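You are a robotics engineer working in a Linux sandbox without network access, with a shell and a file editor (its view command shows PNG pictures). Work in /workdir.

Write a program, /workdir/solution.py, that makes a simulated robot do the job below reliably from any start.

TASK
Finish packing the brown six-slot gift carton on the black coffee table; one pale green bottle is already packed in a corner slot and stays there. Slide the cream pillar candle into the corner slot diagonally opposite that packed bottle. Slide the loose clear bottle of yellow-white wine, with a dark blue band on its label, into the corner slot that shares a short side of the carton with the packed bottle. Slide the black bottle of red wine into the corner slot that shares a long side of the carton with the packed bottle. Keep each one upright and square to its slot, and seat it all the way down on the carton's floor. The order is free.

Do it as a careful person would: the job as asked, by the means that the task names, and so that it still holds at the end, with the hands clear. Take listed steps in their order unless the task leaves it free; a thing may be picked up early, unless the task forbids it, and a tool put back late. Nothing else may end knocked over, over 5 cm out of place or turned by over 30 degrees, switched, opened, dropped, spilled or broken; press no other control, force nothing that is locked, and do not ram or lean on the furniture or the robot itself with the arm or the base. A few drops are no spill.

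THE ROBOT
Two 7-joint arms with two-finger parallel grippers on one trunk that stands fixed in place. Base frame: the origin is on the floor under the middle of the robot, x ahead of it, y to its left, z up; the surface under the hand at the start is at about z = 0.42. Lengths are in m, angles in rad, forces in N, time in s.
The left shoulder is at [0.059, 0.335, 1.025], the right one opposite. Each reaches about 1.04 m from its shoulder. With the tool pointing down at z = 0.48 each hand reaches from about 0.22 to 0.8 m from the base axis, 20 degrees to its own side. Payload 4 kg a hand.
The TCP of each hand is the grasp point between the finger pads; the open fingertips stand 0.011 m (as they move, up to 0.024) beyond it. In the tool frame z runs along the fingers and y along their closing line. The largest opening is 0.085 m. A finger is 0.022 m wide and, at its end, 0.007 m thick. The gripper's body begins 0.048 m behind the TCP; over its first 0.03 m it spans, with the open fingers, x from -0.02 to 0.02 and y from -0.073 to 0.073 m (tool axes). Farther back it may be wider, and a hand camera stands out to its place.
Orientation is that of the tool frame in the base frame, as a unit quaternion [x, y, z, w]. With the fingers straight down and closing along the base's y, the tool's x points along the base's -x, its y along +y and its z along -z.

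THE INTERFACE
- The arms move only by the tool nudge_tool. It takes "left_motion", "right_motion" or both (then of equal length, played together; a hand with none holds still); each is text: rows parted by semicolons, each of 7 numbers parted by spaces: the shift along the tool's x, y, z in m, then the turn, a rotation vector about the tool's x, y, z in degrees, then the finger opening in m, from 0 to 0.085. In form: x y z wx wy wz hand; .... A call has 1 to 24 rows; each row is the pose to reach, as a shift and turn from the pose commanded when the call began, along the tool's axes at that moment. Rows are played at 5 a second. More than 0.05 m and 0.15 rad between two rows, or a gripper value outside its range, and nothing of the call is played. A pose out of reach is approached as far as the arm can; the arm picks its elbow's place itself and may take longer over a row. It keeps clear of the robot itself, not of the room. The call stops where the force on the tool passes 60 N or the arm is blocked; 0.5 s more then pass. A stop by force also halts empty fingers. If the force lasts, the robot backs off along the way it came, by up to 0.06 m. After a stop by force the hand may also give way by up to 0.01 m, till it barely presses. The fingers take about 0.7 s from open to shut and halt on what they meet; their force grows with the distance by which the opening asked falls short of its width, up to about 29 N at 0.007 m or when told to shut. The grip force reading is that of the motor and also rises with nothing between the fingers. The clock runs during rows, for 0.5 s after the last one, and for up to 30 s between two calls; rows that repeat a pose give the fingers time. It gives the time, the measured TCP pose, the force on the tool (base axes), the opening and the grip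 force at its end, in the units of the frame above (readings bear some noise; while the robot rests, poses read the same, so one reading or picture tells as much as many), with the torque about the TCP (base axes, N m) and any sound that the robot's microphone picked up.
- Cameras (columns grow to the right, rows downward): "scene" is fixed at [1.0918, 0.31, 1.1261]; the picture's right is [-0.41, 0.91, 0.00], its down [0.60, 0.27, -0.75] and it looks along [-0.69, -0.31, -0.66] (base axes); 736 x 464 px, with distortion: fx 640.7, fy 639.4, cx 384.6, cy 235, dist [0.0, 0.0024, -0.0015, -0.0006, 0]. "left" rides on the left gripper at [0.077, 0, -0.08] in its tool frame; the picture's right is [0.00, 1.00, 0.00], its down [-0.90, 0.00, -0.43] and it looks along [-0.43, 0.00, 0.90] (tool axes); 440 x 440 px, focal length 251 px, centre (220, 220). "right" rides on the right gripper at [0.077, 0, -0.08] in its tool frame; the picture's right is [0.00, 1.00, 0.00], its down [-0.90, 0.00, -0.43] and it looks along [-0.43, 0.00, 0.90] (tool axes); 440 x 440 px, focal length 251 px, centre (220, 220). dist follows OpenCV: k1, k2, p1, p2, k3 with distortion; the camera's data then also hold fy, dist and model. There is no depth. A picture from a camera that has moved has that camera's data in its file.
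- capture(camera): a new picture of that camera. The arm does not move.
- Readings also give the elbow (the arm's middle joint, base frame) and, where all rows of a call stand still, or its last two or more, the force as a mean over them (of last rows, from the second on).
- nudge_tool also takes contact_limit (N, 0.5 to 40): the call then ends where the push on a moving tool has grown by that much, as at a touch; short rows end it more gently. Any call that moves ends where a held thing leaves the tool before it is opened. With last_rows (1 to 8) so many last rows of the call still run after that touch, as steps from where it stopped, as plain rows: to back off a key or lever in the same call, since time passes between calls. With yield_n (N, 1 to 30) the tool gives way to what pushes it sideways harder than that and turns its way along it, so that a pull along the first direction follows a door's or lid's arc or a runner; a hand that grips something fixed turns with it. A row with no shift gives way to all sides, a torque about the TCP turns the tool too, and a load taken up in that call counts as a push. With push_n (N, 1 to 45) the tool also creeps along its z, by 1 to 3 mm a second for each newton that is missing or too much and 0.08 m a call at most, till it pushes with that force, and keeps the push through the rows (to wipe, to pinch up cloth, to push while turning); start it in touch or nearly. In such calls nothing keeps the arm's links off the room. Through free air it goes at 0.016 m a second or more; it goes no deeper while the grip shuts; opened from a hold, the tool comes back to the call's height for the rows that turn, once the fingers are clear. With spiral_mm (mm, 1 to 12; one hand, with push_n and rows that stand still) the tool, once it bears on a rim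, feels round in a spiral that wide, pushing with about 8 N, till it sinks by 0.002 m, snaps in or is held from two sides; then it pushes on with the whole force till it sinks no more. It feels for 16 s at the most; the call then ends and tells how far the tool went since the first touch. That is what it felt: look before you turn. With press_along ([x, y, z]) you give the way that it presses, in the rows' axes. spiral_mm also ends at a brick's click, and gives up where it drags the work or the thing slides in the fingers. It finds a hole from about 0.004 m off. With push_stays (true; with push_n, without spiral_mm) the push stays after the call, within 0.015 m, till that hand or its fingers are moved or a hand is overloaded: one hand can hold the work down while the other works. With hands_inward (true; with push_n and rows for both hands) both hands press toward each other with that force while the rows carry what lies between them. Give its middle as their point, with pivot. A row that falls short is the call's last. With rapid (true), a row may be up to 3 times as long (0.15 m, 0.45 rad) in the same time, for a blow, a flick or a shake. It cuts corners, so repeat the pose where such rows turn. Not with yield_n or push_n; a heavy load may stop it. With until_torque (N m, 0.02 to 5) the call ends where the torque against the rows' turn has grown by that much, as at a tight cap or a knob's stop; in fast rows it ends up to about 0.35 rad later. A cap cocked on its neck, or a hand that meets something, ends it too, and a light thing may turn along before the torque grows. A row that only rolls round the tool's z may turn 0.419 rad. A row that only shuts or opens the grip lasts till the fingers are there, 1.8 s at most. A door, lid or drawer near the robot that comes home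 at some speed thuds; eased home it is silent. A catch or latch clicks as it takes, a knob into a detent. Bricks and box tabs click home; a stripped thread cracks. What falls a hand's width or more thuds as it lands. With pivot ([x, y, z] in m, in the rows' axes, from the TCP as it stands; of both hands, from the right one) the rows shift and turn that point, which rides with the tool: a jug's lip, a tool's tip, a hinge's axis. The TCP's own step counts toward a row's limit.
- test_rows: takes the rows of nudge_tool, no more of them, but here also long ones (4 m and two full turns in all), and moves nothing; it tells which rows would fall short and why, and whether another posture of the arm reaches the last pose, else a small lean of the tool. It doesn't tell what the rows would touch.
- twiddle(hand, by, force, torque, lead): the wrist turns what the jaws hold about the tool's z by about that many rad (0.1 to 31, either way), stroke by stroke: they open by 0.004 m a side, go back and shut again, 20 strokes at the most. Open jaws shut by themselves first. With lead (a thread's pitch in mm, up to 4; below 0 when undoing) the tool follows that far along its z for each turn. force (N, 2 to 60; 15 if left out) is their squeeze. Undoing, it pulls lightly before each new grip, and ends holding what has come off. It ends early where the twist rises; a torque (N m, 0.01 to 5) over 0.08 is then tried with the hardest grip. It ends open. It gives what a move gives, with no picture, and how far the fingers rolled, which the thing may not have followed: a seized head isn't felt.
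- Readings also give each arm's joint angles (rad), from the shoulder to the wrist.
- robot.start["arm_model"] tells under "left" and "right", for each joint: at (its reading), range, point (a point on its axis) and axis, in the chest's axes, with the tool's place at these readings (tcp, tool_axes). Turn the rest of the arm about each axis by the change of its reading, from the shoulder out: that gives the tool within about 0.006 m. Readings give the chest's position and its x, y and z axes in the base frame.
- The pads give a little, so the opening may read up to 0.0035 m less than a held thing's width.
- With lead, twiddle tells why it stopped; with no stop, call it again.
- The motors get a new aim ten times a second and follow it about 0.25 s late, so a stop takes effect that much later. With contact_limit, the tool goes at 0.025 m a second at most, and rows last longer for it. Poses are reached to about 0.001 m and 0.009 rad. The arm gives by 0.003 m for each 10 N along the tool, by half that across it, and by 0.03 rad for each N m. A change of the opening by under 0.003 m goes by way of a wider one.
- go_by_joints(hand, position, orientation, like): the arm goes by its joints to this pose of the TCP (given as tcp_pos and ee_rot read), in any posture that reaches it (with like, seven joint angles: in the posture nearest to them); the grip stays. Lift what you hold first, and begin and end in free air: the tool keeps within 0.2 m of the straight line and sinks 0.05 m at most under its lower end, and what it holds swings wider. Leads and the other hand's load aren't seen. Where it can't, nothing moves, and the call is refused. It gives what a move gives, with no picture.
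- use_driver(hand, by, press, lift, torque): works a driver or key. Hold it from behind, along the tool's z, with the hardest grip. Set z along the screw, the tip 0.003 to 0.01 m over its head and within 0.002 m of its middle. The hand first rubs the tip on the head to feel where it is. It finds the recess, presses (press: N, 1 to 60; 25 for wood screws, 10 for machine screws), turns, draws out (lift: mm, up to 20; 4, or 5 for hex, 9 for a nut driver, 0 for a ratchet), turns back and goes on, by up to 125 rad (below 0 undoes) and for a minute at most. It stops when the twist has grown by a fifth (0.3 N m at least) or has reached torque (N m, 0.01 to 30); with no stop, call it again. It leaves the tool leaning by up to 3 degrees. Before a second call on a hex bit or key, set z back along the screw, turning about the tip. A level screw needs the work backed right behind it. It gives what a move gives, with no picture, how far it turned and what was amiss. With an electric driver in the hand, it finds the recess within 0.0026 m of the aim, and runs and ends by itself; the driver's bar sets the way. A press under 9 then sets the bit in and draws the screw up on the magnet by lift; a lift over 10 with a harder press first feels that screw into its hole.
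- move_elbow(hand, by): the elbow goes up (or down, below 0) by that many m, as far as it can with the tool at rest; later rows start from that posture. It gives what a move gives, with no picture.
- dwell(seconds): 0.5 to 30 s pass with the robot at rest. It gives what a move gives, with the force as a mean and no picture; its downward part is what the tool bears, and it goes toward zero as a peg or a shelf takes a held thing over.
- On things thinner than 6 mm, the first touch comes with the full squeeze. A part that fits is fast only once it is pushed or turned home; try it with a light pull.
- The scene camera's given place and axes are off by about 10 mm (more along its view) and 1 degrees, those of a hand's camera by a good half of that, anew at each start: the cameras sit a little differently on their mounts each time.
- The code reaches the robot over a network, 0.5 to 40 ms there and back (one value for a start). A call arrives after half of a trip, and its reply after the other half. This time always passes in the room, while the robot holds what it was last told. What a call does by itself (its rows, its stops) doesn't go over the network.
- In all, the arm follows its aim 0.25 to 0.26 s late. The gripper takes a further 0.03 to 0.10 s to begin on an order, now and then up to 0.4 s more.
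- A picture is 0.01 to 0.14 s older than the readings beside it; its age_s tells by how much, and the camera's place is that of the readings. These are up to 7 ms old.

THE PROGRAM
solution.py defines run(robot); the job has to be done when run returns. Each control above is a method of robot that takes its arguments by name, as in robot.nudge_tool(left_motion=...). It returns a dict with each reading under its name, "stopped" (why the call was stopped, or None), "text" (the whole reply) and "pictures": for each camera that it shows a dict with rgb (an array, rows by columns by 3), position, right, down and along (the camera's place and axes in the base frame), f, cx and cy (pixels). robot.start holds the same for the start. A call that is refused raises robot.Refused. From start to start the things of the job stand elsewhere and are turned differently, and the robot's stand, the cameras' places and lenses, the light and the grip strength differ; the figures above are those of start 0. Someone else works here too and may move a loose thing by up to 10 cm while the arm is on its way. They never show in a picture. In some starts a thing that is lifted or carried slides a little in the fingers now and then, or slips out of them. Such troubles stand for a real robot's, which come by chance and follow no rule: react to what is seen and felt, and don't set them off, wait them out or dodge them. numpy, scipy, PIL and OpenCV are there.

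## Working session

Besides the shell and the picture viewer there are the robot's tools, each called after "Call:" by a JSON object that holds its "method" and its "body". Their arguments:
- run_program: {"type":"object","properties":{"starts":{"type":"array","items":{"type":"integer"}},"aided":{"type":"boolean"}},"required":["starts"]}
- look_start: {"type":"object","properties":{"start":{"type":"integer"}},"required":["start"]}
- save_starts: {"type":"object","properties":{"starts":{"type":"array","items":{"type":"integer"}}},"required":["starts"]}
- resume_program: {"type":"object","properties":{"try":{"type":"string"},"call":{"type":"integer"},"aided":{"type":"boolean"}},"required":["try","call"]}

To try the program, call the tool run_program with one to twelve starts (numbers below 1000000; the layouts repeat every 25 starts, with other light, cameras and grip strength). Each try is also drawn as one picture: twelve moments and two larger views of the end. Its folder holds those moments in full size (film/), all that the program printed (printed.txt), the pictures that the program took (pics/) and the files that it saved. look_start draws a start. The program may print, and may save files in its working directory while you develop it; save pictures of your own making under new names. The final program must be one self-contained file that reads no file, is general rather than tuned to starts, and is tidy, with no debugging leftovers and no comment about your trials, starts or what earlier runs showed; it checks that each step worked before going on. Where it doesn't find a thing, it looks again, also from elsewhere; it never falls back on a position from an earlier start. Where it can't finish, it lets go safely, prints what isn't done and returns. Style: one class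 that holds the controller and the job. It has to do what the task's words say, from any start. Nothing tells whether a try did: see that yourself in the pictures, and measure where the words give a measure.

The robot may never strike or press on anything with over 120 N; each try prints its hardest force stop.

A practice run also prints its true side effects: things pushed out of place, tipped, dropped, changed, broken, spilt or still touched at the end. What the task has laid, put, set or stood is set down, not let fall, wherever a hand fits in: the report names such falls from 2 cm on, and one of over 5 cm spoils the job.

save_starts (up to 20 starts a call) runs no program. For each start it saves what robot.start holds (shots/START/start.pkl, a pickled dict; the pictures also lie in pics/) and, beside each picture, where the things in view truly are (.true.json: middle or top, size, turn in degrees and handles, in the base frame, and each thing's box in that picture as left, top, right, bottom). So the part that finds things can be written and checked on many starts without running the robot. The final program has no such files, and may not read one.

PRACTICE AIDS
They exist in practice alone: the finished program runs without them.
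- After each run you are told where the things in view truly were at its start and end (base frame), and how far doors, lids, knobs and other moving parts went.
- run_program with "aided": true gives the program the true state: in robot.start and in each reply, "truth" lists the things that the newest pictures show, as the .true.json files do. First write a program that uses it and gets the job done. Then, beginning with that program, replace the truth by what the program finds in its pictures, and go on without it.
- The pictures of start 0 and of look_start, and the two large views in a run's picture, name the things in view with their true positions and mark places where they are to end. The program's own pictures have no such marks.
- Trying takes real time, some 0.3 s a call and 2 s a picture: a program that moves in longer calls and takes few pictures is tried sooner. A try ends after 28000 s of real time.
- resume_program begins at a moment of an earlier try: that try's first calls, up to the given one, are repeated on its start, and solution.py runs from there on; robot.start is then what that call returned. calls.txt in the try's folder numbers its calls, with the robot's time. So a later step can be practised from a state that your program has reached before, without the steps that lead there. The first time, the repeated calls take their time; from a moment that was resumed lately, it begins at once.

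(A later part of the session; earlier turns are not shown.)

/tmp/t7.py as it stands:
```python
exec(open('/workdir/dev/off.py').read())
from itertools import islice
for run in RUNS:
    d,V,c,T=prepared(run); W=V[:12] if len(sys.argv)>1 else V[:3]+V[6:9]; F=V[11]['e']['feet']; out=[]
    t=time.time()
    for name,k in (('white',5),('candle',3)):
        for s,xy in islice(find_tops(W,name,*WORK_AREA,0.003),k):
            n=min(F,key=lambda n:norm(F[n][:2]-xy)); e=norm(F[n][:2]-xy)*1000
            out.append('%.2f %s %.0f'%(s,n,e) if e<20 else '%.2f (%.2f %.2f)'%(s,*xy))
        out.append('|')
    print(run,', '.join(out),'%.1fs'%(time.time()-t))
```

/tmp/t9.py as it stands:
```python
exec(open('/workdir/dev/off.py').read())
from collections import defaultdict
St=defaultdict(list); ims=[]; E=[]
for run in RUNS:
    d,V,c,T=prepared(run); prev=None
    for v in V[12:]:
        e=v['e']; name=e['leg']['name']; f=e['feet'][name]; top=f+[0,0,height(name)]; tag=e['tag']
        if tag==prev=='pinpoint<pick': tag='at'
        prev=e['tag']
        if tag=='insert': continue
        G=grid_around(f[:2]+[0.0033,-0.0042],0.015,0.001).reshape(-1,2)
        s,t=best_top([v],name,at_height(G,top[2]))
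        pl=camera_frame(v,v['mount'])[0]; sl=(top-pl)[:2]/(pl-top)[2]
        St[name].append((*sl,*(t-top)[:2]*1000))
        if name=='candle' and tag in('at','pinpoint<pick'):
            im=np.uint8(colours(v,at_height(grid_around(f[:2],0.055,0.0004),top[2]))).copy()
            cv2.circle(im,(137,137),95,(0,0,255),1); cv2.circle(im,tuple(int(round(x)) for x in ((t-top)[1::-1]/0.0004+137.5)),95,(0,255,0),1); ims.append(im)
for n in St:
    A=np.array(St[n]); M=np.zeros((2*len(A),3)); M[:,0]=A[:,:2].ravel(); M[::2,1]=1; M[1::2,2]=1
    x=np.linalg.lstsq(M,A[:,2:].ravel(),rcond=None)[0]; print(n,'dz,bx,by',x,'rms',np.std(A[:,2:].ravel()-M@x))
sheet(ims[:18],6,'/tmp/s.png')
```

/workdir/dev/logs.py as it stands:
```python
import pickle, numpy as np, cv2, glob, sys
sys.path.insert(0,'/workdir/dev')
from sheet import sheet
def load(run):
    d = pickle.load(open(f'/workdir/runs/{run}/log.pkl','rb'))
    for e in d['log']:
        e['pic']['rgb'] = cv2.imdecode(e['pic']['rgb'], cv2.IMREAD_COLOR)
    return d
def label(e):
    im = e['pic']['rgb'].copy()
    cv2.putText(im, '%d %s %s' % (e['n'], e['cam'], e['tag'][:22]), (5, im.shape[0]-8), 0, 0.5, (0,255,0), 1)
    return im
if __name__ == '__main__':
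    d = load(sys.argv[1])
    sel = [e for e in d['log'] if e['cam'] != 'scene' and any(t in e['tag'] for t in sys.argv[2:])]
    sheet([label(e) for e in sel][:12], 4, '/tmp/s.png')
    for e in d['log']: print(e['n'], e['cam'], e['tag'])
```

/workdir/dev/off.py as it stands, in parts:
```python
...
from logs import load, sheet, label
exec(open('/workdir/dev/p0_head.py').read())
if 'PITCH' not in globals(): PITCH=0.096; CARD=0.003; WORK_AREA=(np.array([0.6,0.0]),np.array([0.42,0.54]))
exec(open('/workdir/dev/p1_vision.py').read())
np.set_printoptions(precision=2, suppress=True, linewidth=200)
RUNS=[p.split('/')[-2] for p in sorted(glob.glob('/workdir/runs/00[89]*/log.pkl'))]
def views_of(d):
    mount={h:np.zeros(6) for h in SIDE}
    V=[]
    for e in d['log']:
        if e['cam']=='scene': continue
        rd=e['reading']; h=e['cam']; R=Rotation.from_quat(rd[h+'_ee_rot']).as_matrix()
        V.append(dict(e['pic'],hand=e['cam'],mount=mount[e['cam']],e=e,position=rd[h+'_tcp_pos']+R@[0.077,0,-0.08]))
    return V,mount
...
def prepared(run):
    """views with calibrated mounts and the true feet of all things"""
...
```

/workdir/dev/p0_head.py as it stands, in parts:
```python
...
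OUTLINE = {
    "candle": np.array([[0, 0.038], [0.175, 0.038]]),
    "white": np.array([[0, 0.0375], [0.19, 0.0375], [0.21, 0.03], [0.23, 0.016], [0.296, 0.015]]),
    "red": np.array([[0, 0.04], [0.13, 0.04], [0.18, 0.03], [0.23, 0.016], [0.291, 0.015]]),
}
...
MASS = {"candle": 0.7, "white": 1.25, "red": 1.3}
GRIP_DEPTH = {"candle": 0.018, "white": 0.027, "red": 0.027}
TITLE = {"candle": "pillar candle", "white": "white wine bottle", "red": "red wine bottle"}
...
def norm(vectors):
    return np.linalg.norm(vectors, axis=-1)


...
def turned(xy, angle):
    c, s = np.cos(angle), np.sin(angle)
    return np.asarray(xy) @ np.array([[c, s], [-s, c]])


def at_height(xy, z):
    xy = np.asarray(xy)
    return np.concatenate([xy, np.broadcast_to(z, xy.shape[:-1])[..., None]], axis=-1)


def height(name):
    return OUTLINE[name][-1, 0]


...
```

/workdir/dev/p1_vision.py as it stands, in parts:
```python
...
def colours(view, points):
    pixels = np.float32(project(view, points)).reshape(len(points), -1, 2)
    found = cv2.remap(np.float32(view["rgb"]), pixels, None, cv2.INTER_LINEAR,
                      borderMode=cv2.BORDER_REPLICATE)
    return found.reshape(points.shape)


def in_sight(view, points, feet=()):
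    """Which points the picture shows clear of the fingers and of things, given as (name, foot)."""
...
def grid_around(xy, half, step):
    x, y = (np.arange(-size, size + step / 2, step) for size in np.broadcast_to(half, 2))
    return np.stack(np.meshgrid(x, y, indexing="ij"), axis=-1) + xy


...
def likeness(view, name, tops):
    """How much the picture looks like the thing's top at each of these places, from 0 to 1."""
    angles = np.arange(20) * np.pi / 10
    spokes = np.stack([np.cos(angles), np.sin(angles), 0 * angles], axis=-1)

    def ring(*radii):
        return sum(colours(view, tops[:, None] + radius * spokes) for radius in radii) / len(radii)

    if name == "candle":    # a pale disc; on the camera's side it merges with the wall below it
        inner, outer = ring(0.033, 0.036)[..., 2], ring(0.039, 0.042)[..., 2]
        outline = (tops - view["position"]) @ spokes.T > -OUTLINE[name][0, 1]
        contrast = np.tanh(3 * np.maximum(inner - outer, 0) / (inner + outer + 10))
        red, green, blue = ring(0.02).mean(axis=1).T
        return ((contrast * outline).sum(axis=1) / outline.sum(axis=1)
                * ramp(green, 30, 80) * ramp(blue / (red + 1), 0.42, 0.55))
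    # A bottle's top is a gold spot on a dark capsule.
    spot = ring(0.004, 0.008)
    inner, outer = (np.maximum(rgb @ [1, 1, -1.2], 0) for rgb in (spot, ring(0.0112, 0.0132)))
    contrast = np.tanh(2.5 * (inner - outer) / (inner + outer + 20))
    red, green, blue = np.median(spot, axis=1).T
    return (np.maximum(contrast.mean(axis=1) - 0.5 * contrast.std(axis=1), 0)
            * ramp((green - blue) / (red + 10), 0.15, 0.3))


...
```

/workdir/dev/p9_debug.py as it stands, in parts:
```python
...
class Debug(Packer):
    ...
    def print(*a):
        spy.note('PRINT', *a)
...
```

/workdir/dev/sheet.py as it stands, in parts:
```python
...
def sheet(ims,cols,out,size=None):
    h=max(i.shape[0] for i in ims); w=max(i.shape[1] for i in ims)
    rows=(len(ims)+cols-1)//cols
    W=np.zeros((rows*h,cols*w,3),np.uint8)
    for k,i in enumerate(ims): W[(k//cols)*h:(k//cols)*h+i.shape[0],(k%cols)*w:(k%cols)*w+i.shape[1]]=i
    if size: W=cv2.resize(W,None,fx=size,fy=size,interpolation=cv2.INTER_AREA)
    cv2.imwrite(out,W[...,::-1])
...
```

View /tmp/s.png

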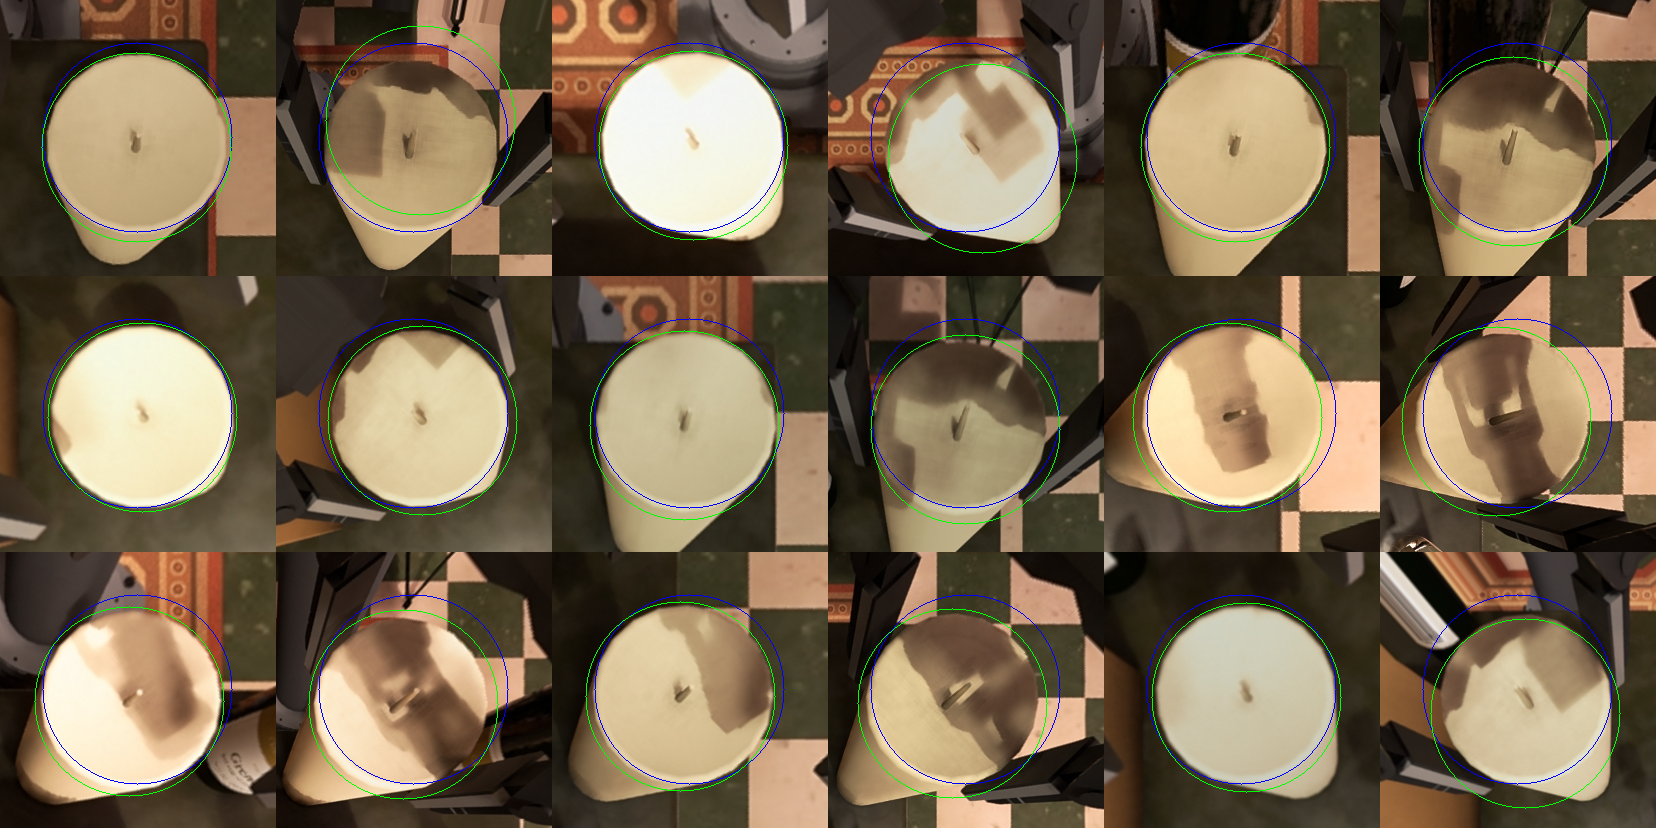

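```bash
cd /workdir && python - <<'EOF'
s=open('dev/p0_head.py').read()
s=s.replace('[0.175, 0.038]','[0.17, 0.038]').replace('"candle": 0.018','"candle": 0.025')
open('dev/p0_head.py','w').write(s)
s=open('dev/p1_vision.py').read()
s=s.replace("ring(0.033, 0.036)[..., 2], ring(0.039, 0.042)[..., 2]","ring(0.033, 0.0355)[..., 2], ring(0.0385, 0.041)[..., 2]")
s=s.replace("""        contrast = np.tanh(3 * np.maximum(inner - outer, 0) / (inner + outer + 10))
""","""        contrast = np.tanh(3 * (inner - outer) / (inner + outer + 10))
        contrast = np.maximum(contrast, -0.6 * contrast)
""")
s=s.replace("[1, 1, -1.2]","[1, 1, -1.6]")
open('dev/p1_vision.py','w').write(s)
EOF
python /tmp/t9.py; python /tmp/t8.py; python /tmp/t7.py
```

```text
candle dz,bx,by [-0.8  -0.24  0.13] rms 1.0672200722777199
red dz,bx,by [ 1.05 -0.48 -0.34] rms 0.6287851441739678
white dz,bx,by [ 0.68 -0.8  -0.46] rms 0.7082763038934548
('candle', 'at') 14 score min 0.60 med 0.75 ('008_start7', 37, 0) err med 1.6 max 3.7 ('009_start26', 38, 0) false med 0.54 max 0.70
('candle', 'insert') 14 score min 0.57 med 0.66 ('009_start10', 42, 0) err med 1.5 max 3.9 ('009_start14', 43, 10) false med 0.43 max 0.49
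('candle', 'pinpoint') 14 score min 0.93 med 0.97 ('009_start14', 57, 0) err med 1.2 max 2.0 ('009_start10', 56, 0) false med 0.71 max 0.79
('candle', 'pinpoint<pick') 14 score min 0.62 med 0.94 ('008_start7', 35, 0) err med 0.8 max 2.5 ('009_start10', 35, 0) false med 0.51 max 0.59
('candle', 'unchanged<pick') 14 score min 0.90 med 0.95 ('008_start5', 31, 0) err med 1.3 max 2.7 ('009_start10', 30, 0) false med 0.45 max 0.55
('red', '') 1 score min 0.80 med 0.80 ('009_start36', 140, 0) err med 0.4 max 0.4 ('009_start36', 140, 0) false med 0.40 max 0.40
('red', 'at') 14 score min 0.78 med 0.90 ('008_start7', 93, 0) err med 1.8 max 4.1 ('008_start7', 93, 0) false med 0.26 max 0.34
('red', 'insert') 14 score min 0.51 med 0.89 ('009_start36', 131, 40) err med 2.2 max 21.5 ('009_start26', 70, 20) false med 0.18 max 0.85
('red', 'pinpoint') 12 score min 0.84 med 0.86 ('009_start14', 154, 0) err med 1.1 max 2.2 ('008_start3', 83, 0) false med 0.39 max 0.45
('red', 'pinpoint<pick') 14 score min 0.86 med 0.88 ('009_start10', 63, 0) err med 1.2 max 1.8 ('008_start3', 62, 0) false med 0.22 max 0.43
('red', 'unchanged<pick') 14 score min 0.81 med 0.84 ('009_start26', 59, 0) err med 0.8 max 1.6 ('009_start9', 111, 0) false med 0.24 max 0.35
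('white', '') 1 score min 0.89 med 0.89 ('009_start14', 73, 0) err med 1.2 max 1.2 ('009_start14', 73, 0) false med 0.13 max 0.13
('white', 'at') 25 score min 0.81 med 0.94 ('009_start36', 72, 0) err med 1.7 max 2.9 ('008_start6', 37, 0) false med 0.27 max 0.46
('white', 'insert') 13 score min 0.93 med 0.95 ('008_start6', 42, 30) err med 2.6 max 3.5 ('009_start9', 94, 10) false med 0.00 max 0.42
('white', 'pinpoint') 24 score min 0.81 med 0.90 ('009_start36', 86, 0) err med 0.9 max 2.1 ('008_start3', 135, 0) false med 0.34 max 0.43
('white', 'pinpoint<pick') 25 score min 0.86 med 0.93 ('009_start36', 70, 0) err med 1.4 max 2.5 ('008_start6', 35, 0) false med 0.28 max 0.57
('white', 'unchanged<pick') 25 score min 0.84 med 0.88 ('009_start36', 60, 0) err med 1.2 max 2.0 ('008_start3', 86, 0) false med 0.26 max 0.37
('candle', 'insert') ['0.60 -2.1 0.49 t10', '0.70 -1.7 0.38 t10', '0.66 2.0 0.41 t0', '0.90 -2.3 0.38 t20', '0.67 0.6 0.40 t0', '0.68 -1.3 0.39 t0', '0.57 -1.5 0.43 t0', '0.63 1.5 0.44 t0', '0.66 -3.9 0.48 t10', '0.64 -0.1 0.43 t10', '0.68 -1.2 0.43 t10', '0.66 -2.1 0.47 t10', '0.74 -1.4 0.45 t10', '0.64 0.9 0.47 t0']
('red', 'insert') ['0.90 4.2 0.13 t0', '0.92 3.2 0.17 t20', '0.79 2.6 0.24 t0', '0.93 0.9 0.19 t20', '0.86 2.0 0.11 t0', '0.69 2.1 0.25 t-10', '0.94 1.9 0.22 t0', '0.94 2.1 0.09 t0', '0.92 0.9 0.02 t0', '0.90 2.4 0.10 t0', '0.85 21.5 0.85 t20', '0.51 -14.5 0.51 t40', '0.87 2.8 0.24 t0', '0.88 1.7 0.16 t0']
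('white', 'insert') ['0.96 1.9 0.00 t10', '0.95 2.8 0.00 t10', '0.94 1.9 0.00 t20', '0.96 0.5 0.00 t10', '0.93 3.2 0.35 t30', '0.95 2.1 0.42 t30', '0.94 2.6 0.03 t0', '0.95 1.4 0.00 t0', '0.96 2.9 0.00 t10', '0.95 3.3 0.00 t20', '0.95 2.3 0.00 t20', '0.96 3.0 0.00 t10', '0.95 3.5 0.00 t10']
008_start0 0.79 red 0, 0.72 white 0, 0.71 packed 3, 0.19 (0.66 -0.16), 0.17 (0.53 0.02), |, 0.78 candle 1, 0.39 (0.77 -0.43), 0.32 (0.23 -0.09), | 3.9s
008_start1 0.71 white 2, 0.70 packed 2, 0.65 red 3, 0.20 (0.65 -0.15), 0.19 (0.52 -0.12), |, 0.87 candle 1, 0.39 (0.73 -0.47), 0.34 (0.68 -0.47), | 2.5s
008_start3 0.69 packed 3, 0.67 red 3, 0.39 white 1, 0.23 (1.01 0.01), 0.18 (0.59 -0.16), |, 0.79 candle 3, 0.39 (0.60 -0.35), 0.34 (0.80 0.25), | 2.6s
008_start5 0.76 red 2, 0.68 packed 3, 0.55 white 4, 0.18 (0.58 -0.14), 0.18 (0.58 -0.07), |, 0.85 candle 2, 0.38 (0.71 -0.50), 0.31 (0.81 0.23), | 2.5s
008_start6 0.69 red 2, 0.69 white 2, 0.65 packed 2, 0.18 (0.62 -0.16), 0.17 (0.98 0.01), |, 0.83 candle 0, 0.32 (0.35 0.32), 0.31 (0.61 -0.32), | 2.5s
008_start7 0.76 red 1, 0.67 packed 1, 0.40 white 1, 0.18 (0.39 0.15), 0.18 (0.47 0.02), |, 0.81 candle 1, 0.32 white 9, 0.32 (0.72 0.32), | 2.5s
009_start10 0.80 white 1, 0.69 packed 3, 0.64 red 1, 0.17 (0.47 -0.13), 0.17 (0.47 -0.07), |, 0.88 candle 1, 0.37 (0.61 -0.39), 0.31 (0.20 -0.09), | 2.5s
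009_start12 0.74 white 1, 0.73 packed 2, 0.71 red 2, 0.17 (0.57 -0.19), 0.15 (0.49 -0.23), |, 0.76 candle 2, 0.41 (0.63 -0.47), 0.40 (0.56 -0.43), | 2.4s
009_start14 0.73 white 1, 0.68 red 4, 0.65 packed 3, 0.19 (0.63 -0.12), 0.17 (0.50 -0.15), |, 0.86 candle 2, 0.36 (0.65 -0.51), 0.35 (0.71 -0.51), | 2.4s
009_start25 0.75 red 0, 0.73 white 0, 0.68 packed 3, 0.25 (0.72 -0.07), 0.20 (0.72 -0.01), |, 0.77 candle 1, 0.32 (0.75 -0.42), 0.29 (0.74 0.32), | 2.5s
009_start26 0.68 white 1, 0.67 packed 2, 0.59 red 1, 0.18 (0.65 -0.15), 0.18 (0.65 -0.08), |, 0.82 candle 1, 0.38 (0.74 -0.47), 0.35 (0.65 0.49), | 2.5s
009_start36 0.71 red 1, 0.69 white 1, 0.67 packed 3, 0.26 (0.66 -0.12), 0.21 (0.59 -0.22), |, 0.90 candle 1, 0.38 (0.75 -0.53), 0.34 (0.70 -0.52), | 2.6s
009_start8 0.68 packed 2, 0.68 white 1, 0.64 red 1, 0.19 (0.51 -0.06), 0.18 (0.63 -0.03), |, 0.89 candle 2, 0.32 (0.71 -0.37), 0.31 (0.23 -0.09), | 2.6s
009_start9 0.70 white 1, 0.68 red 3, 0.64 packed 2, 0.21 (0.63 -0.14), 0.18 (0.50 -0.08), |, 0.85 candle 1, 0.30 (0.77 0.26), 0.29 (0.71 -0.33), | 2.6s
```

```bash
cd /workdir && sed -i 's/\[0.296, 0.015\]/[0.297, 0.015]/; s/\[0.291, 0.015\]/[0.292, 0.015]/; s/"white": 0.027, "red": 0.027/"white": 0.03, "red": 0.03/' dev/p0_head.py && cat > /tmp/t10.py <<'EOF'
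exec(open('/workdir/dev/off.py').read())
src=open('/workdir/dev/p1_vision.py').read()
from collections import defaultdict
D=[prepared(r) for r in RUNS]
for rep in ([],[("ring(0.004, 0.008)","ring(0.005, 0.0085)"),("ring(0.0112, 0.0132)","ring(0.0108, 0.013)")],[("ring(0.004, 0.008)","ring(0.006, 0.009)"),("ring(0.0112, 0.0132)","ring(0.011, 0.013)")]):
    s=src
    for a,b in rep: s=s.replace(a,b)
    exec(s); St=defaultdict(list)
    for d,V,c,T in D:
        prev=None
        for v in V[12:]:
            e=v['e']; name=e['leg']['name']; f=e['feet'][name]; top=f+[0,0,height(name)]; tag=e['tag']
            if tag==prev=='pinpoint<pick': tag='at'
            prev=e['tag']
            if tag not in('insert','at'): continue
            h=v['hand']; p=np.array(e['reading'][h+'_tcp_pos'])
            G=grid_around(p[:2],0.005,0.001).reshape(-1,2)
            tops=np.concatenate([at_height(G,p[2]+z) for z in np.arange(-0.035,0.045,0.0015)])
            sc=likeness(v,name,tops); w=np.maximum(sc-0.85*sc.max(),0); t=w@tops/w.sum()
            St[name,round(np.degrees(e['leg']['tilt']))].append(round((t[2]-top[2])*1000))
    print(rep)
    for k in sorted(St): print('  ',k,St[k])
EOF
python /tmp/t10.py
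```

```text
[]
   ('candle', 0) [2, 4, 4, 7, 18, 1, 10, 3, 12, 2, 2, 9]
   ('candle', 10) [0, 9, 0, -1, -1, -3, 2, 8, 0, 0, 0, -2, 0, -1]
   ('candle', 20) [0, 0]
   ('red', -10) [1, 1]
   ('red', 0) [0, 3, 1, 2, 0, 1, 0, 2, -1, 1, 1, 0, 0, 1, 0, 2, 0, 1]
   ('red', 20) [3, 5, 0, 0, 2, 17]
   ('red', 40) [6, 4]
   ('white', 0) [-2, 0, 2, -1, 1]
   ('white', 10) [1, 1, 1, 2, -1, 0, 0, -2, 2, -1, 1, 0, 3]
   ('white', 20) [2, 2, 2, 3, 2, 2, 2, 0, 1, 1]
   ('white', 30) [1, 1, 1, 6, 1, 5, 0, 0, 3]
   ('white', 50) [1]
[('ring(0.004, 0.008)', 'ring(0.005, 0.0085)'), ('ring(0.0112, 0.0132)', 'ring(0.0108, 0.013)')]
   ('candle', 0) [2, 4, 4, 7, 18, 1, 10, 3, 12, 2, 2, 9]
   ('candle', 10) [0, 9, 0, -1, -1, -3, 2, 8, 0, 0, 0, -2, 0, -1]
   ('candle', 20) [0, 0]
   ('red', -10) [1, 1]
   ('red', 0) [0, 4, 1, 2, 0, 1, 0, 2, -1, 1, 1, 0, 0, 2, 1, 2, 0, 2]
   ('red', 20) [3, 6, 1, 1, 3, 17]
   ('red', 40) [7, 4]
   ('white', 0) [-1, 0, 2, -1, 1]
   ('white', 10) [2, 2, 1, 2, 0, 0, 0, -1, 2, 0, 2, 1, 3]
   ('white', 20) [3, 2, 2, 3, 2, 3, 2, 0, 1, 2]
   ('white', 30) [3, 2, 2, 6, 2, 5, 1, 1, 4]
   ('white', 50) [3]
[('ring(0.004, 0.008)', 'ring(0.006, 0.009)'), ('ring(0.0112, 0.0132)', 'ring(0.011, 0.013)')]
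   ('candle', 0) [2, 4, 4, 7, 18, 1, 10, 3, 12, 2, 2, 9]
   ('candle', 10) [0, 9, 0, -1, -1, -3, 2, 8, 0, 0, 0, -2, 0, -1]
   ('candle', 20) [0, 0]
   ('red', -10) [0, 0]
   ('red', 0) [0, 3, 1, 2, 0, 0, 0, 1, -1, 1, 0, 0, 0, 1, 0, 2, 0, 1]
   ('red', 20) [1, 4, 0, 0, 2, 15]
   ('red', 40) [4, 1]
   ('white', 0) [-2, 0, 2, -1, 0]
   ('white', 10) [1, 1, 0, 2, -1, 0, 0, -2, 1, -1, 1, 0, 2]
   ('white', 20) [1, 1, 1, 2, 1, 2, 1, 0, 0, 0]
   ('white', 30) [1, 0, 0, 3, 0, 3, -1, 0, 1]
   ('white', 50) [2]
```

```bash
cd /workdir && sed -i 's/ring(0.004, 0.008)/ring(0.006, 0.009)/; s/ring(0.0112, 0.0132)/ring(0.011, 0.013)/' dev/p1_vision.py && cat > /tmp/t11.py <<'EOF'
exec(open('/workdir/dev/off.py').read())
ims=[]
for run in RUNS:
    d,V,c,T=prepared(run); W=V[:3]+V[6:9]; F=V[11]['e']['feet']; out=[]
    for name in ('red','white'):
        xy=F[name][:2]; cap=[];body=[]
        for v in W:
            top=at_height(xy,0.714)
            if not in_sight(v,top[None])[0]: continue
            sl=norm(top[:2]-v['position'][:2])/(v['position'][2]-top[2])
            u=(v['position']-top)[:2]; u/=norm(u); w=np.array([-u[1],u[0]])
            P=np.array([[*(xy+turned(u,a)*0.0145),z] for a in (-0.5,0,0.5) for z in (0.68,0.69,0.7)])
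            cap.append(np.median(colours(v,P[None])[0],0))
            P=np.array([[*(xy+turned(u,a)*0.03),z] for a in (-0.8,-0.4,0,0.4,0.8) for z in (0.57,0.58,0.59,0.6)])
            body.append(np.median(colours(v,P[None])[0],0))
        cap=np.array(cap); body=np.array(body)
        g=(cap[:,1]-cap[:,0])/(cap[:,1]+cap[:,0]+10)
        out.append('%s green %.3f (%.2f..%.2f) body %.0f cap %.0f'%(name,np.median(g),g.min(),g.max(),np.median(body[:,0]),np.median(cap[:,1])))
        v=max([v for v in V[:12] if in_sight(v,at_height(np.array([xy,xy]),[0.43,0.714])).all()],key=lambda v:norm(xy-v['position'][:2])/(v['position'][2]-0.6))
        u=(v['position'][:2]-xy); u/=norm(u); w=np.array([-u[1],u[0],0])
        P=F[name]+np.arange(-0.055,0.055,0.001)[None,:,None]*w+np.arange(0.33,-0.05,-0.001)[:,None,None]*[0,0,1]
        im=np.uint8(colours(v,P)).copy()
        for z in np.arange(0,height(name),0.004):
            r=np.interp(z,*OUTLINE[name].T)
            for sg in(-1,1): im[int(330-z*1000),int(round(55+sg*r*1000))]=(0,120,255)
        ims.append(im)
    print(run,' | '.join(out))
sheet(ims,14,'/tmp/s.png')
EOF
python /tmp/t11.py
```

```text
008_start0 red green 0.022 (0.02..0.05) body 6 cap 24 | white green -0.192 (-0.24..-0.16) body 63 cap 16
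008_start1 red green -0.064 (-0.09..0.05) body 9 cap 21 | white green -0.150 (-0.19..-0.12) body 65 cap 16
008_start3 red green -0.069 (-0.07..-0.06) body 15 cap 25 | white green -0.130 (-0.13..-0.13) body 56 cap 20
008_start5 red green -0.091 (-0.12..-0.00) body 5 cap 16 | white green -0.133 (-0.13..-0.13) body 65 cap 16
008_start6 red green -0.100 (-0.17..0.00) body 30 cap 28 | white green -0.143 (-0.24..-0.07) body 88 cap 20
008_start7 red green -0.024 (-0.06..-0.01) body 13 cap 22 | white green -0.178 (-0.18..-0.18) body 75 cap 41
009_start10 red green -0.055 (-0.13..-0.05) body 23 cap 29 | white green -0.150 (-0.18..-0.12) body 65 cap 28
009_start12 red green 0.015 (0.00..0.04) body 13 cap 28 | white green -0.125 (-0.19..-0.10) body 73 cap 25
009_start14 red green -0.023 (-0.08..0.02) body 14 cap 33 | white green -0.155 (-0.19..-0.12) body 64 cap 22
009_start25 red green 0.026 (0.02..0.03) body 11 cap 28 | white green -0.205 (-0.22..-0.14) body 56 cap 21
009_start26 red green -0.051 (-0.12..0.01) body 10 cap 28 | white green -0.188 (-0.27..-0.14) body 62 cap 18
009_start36 red green -0.112 (-0.18..-0.06) body 11 cap 29 | white green -0.147 (-0.17..-0.12) body 55 cap 22
009_start8 red green -0.063 (-0.11..0.02) body 12 cap 26 | white green -0.154 (-0.22..-0.13) body 80 cap 27
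009_start9 red green -0.068 (-0.13..-0.04) body 10 cap 20 | white green -0.133 (-0.24..-0.09) body 64 cap 17
```

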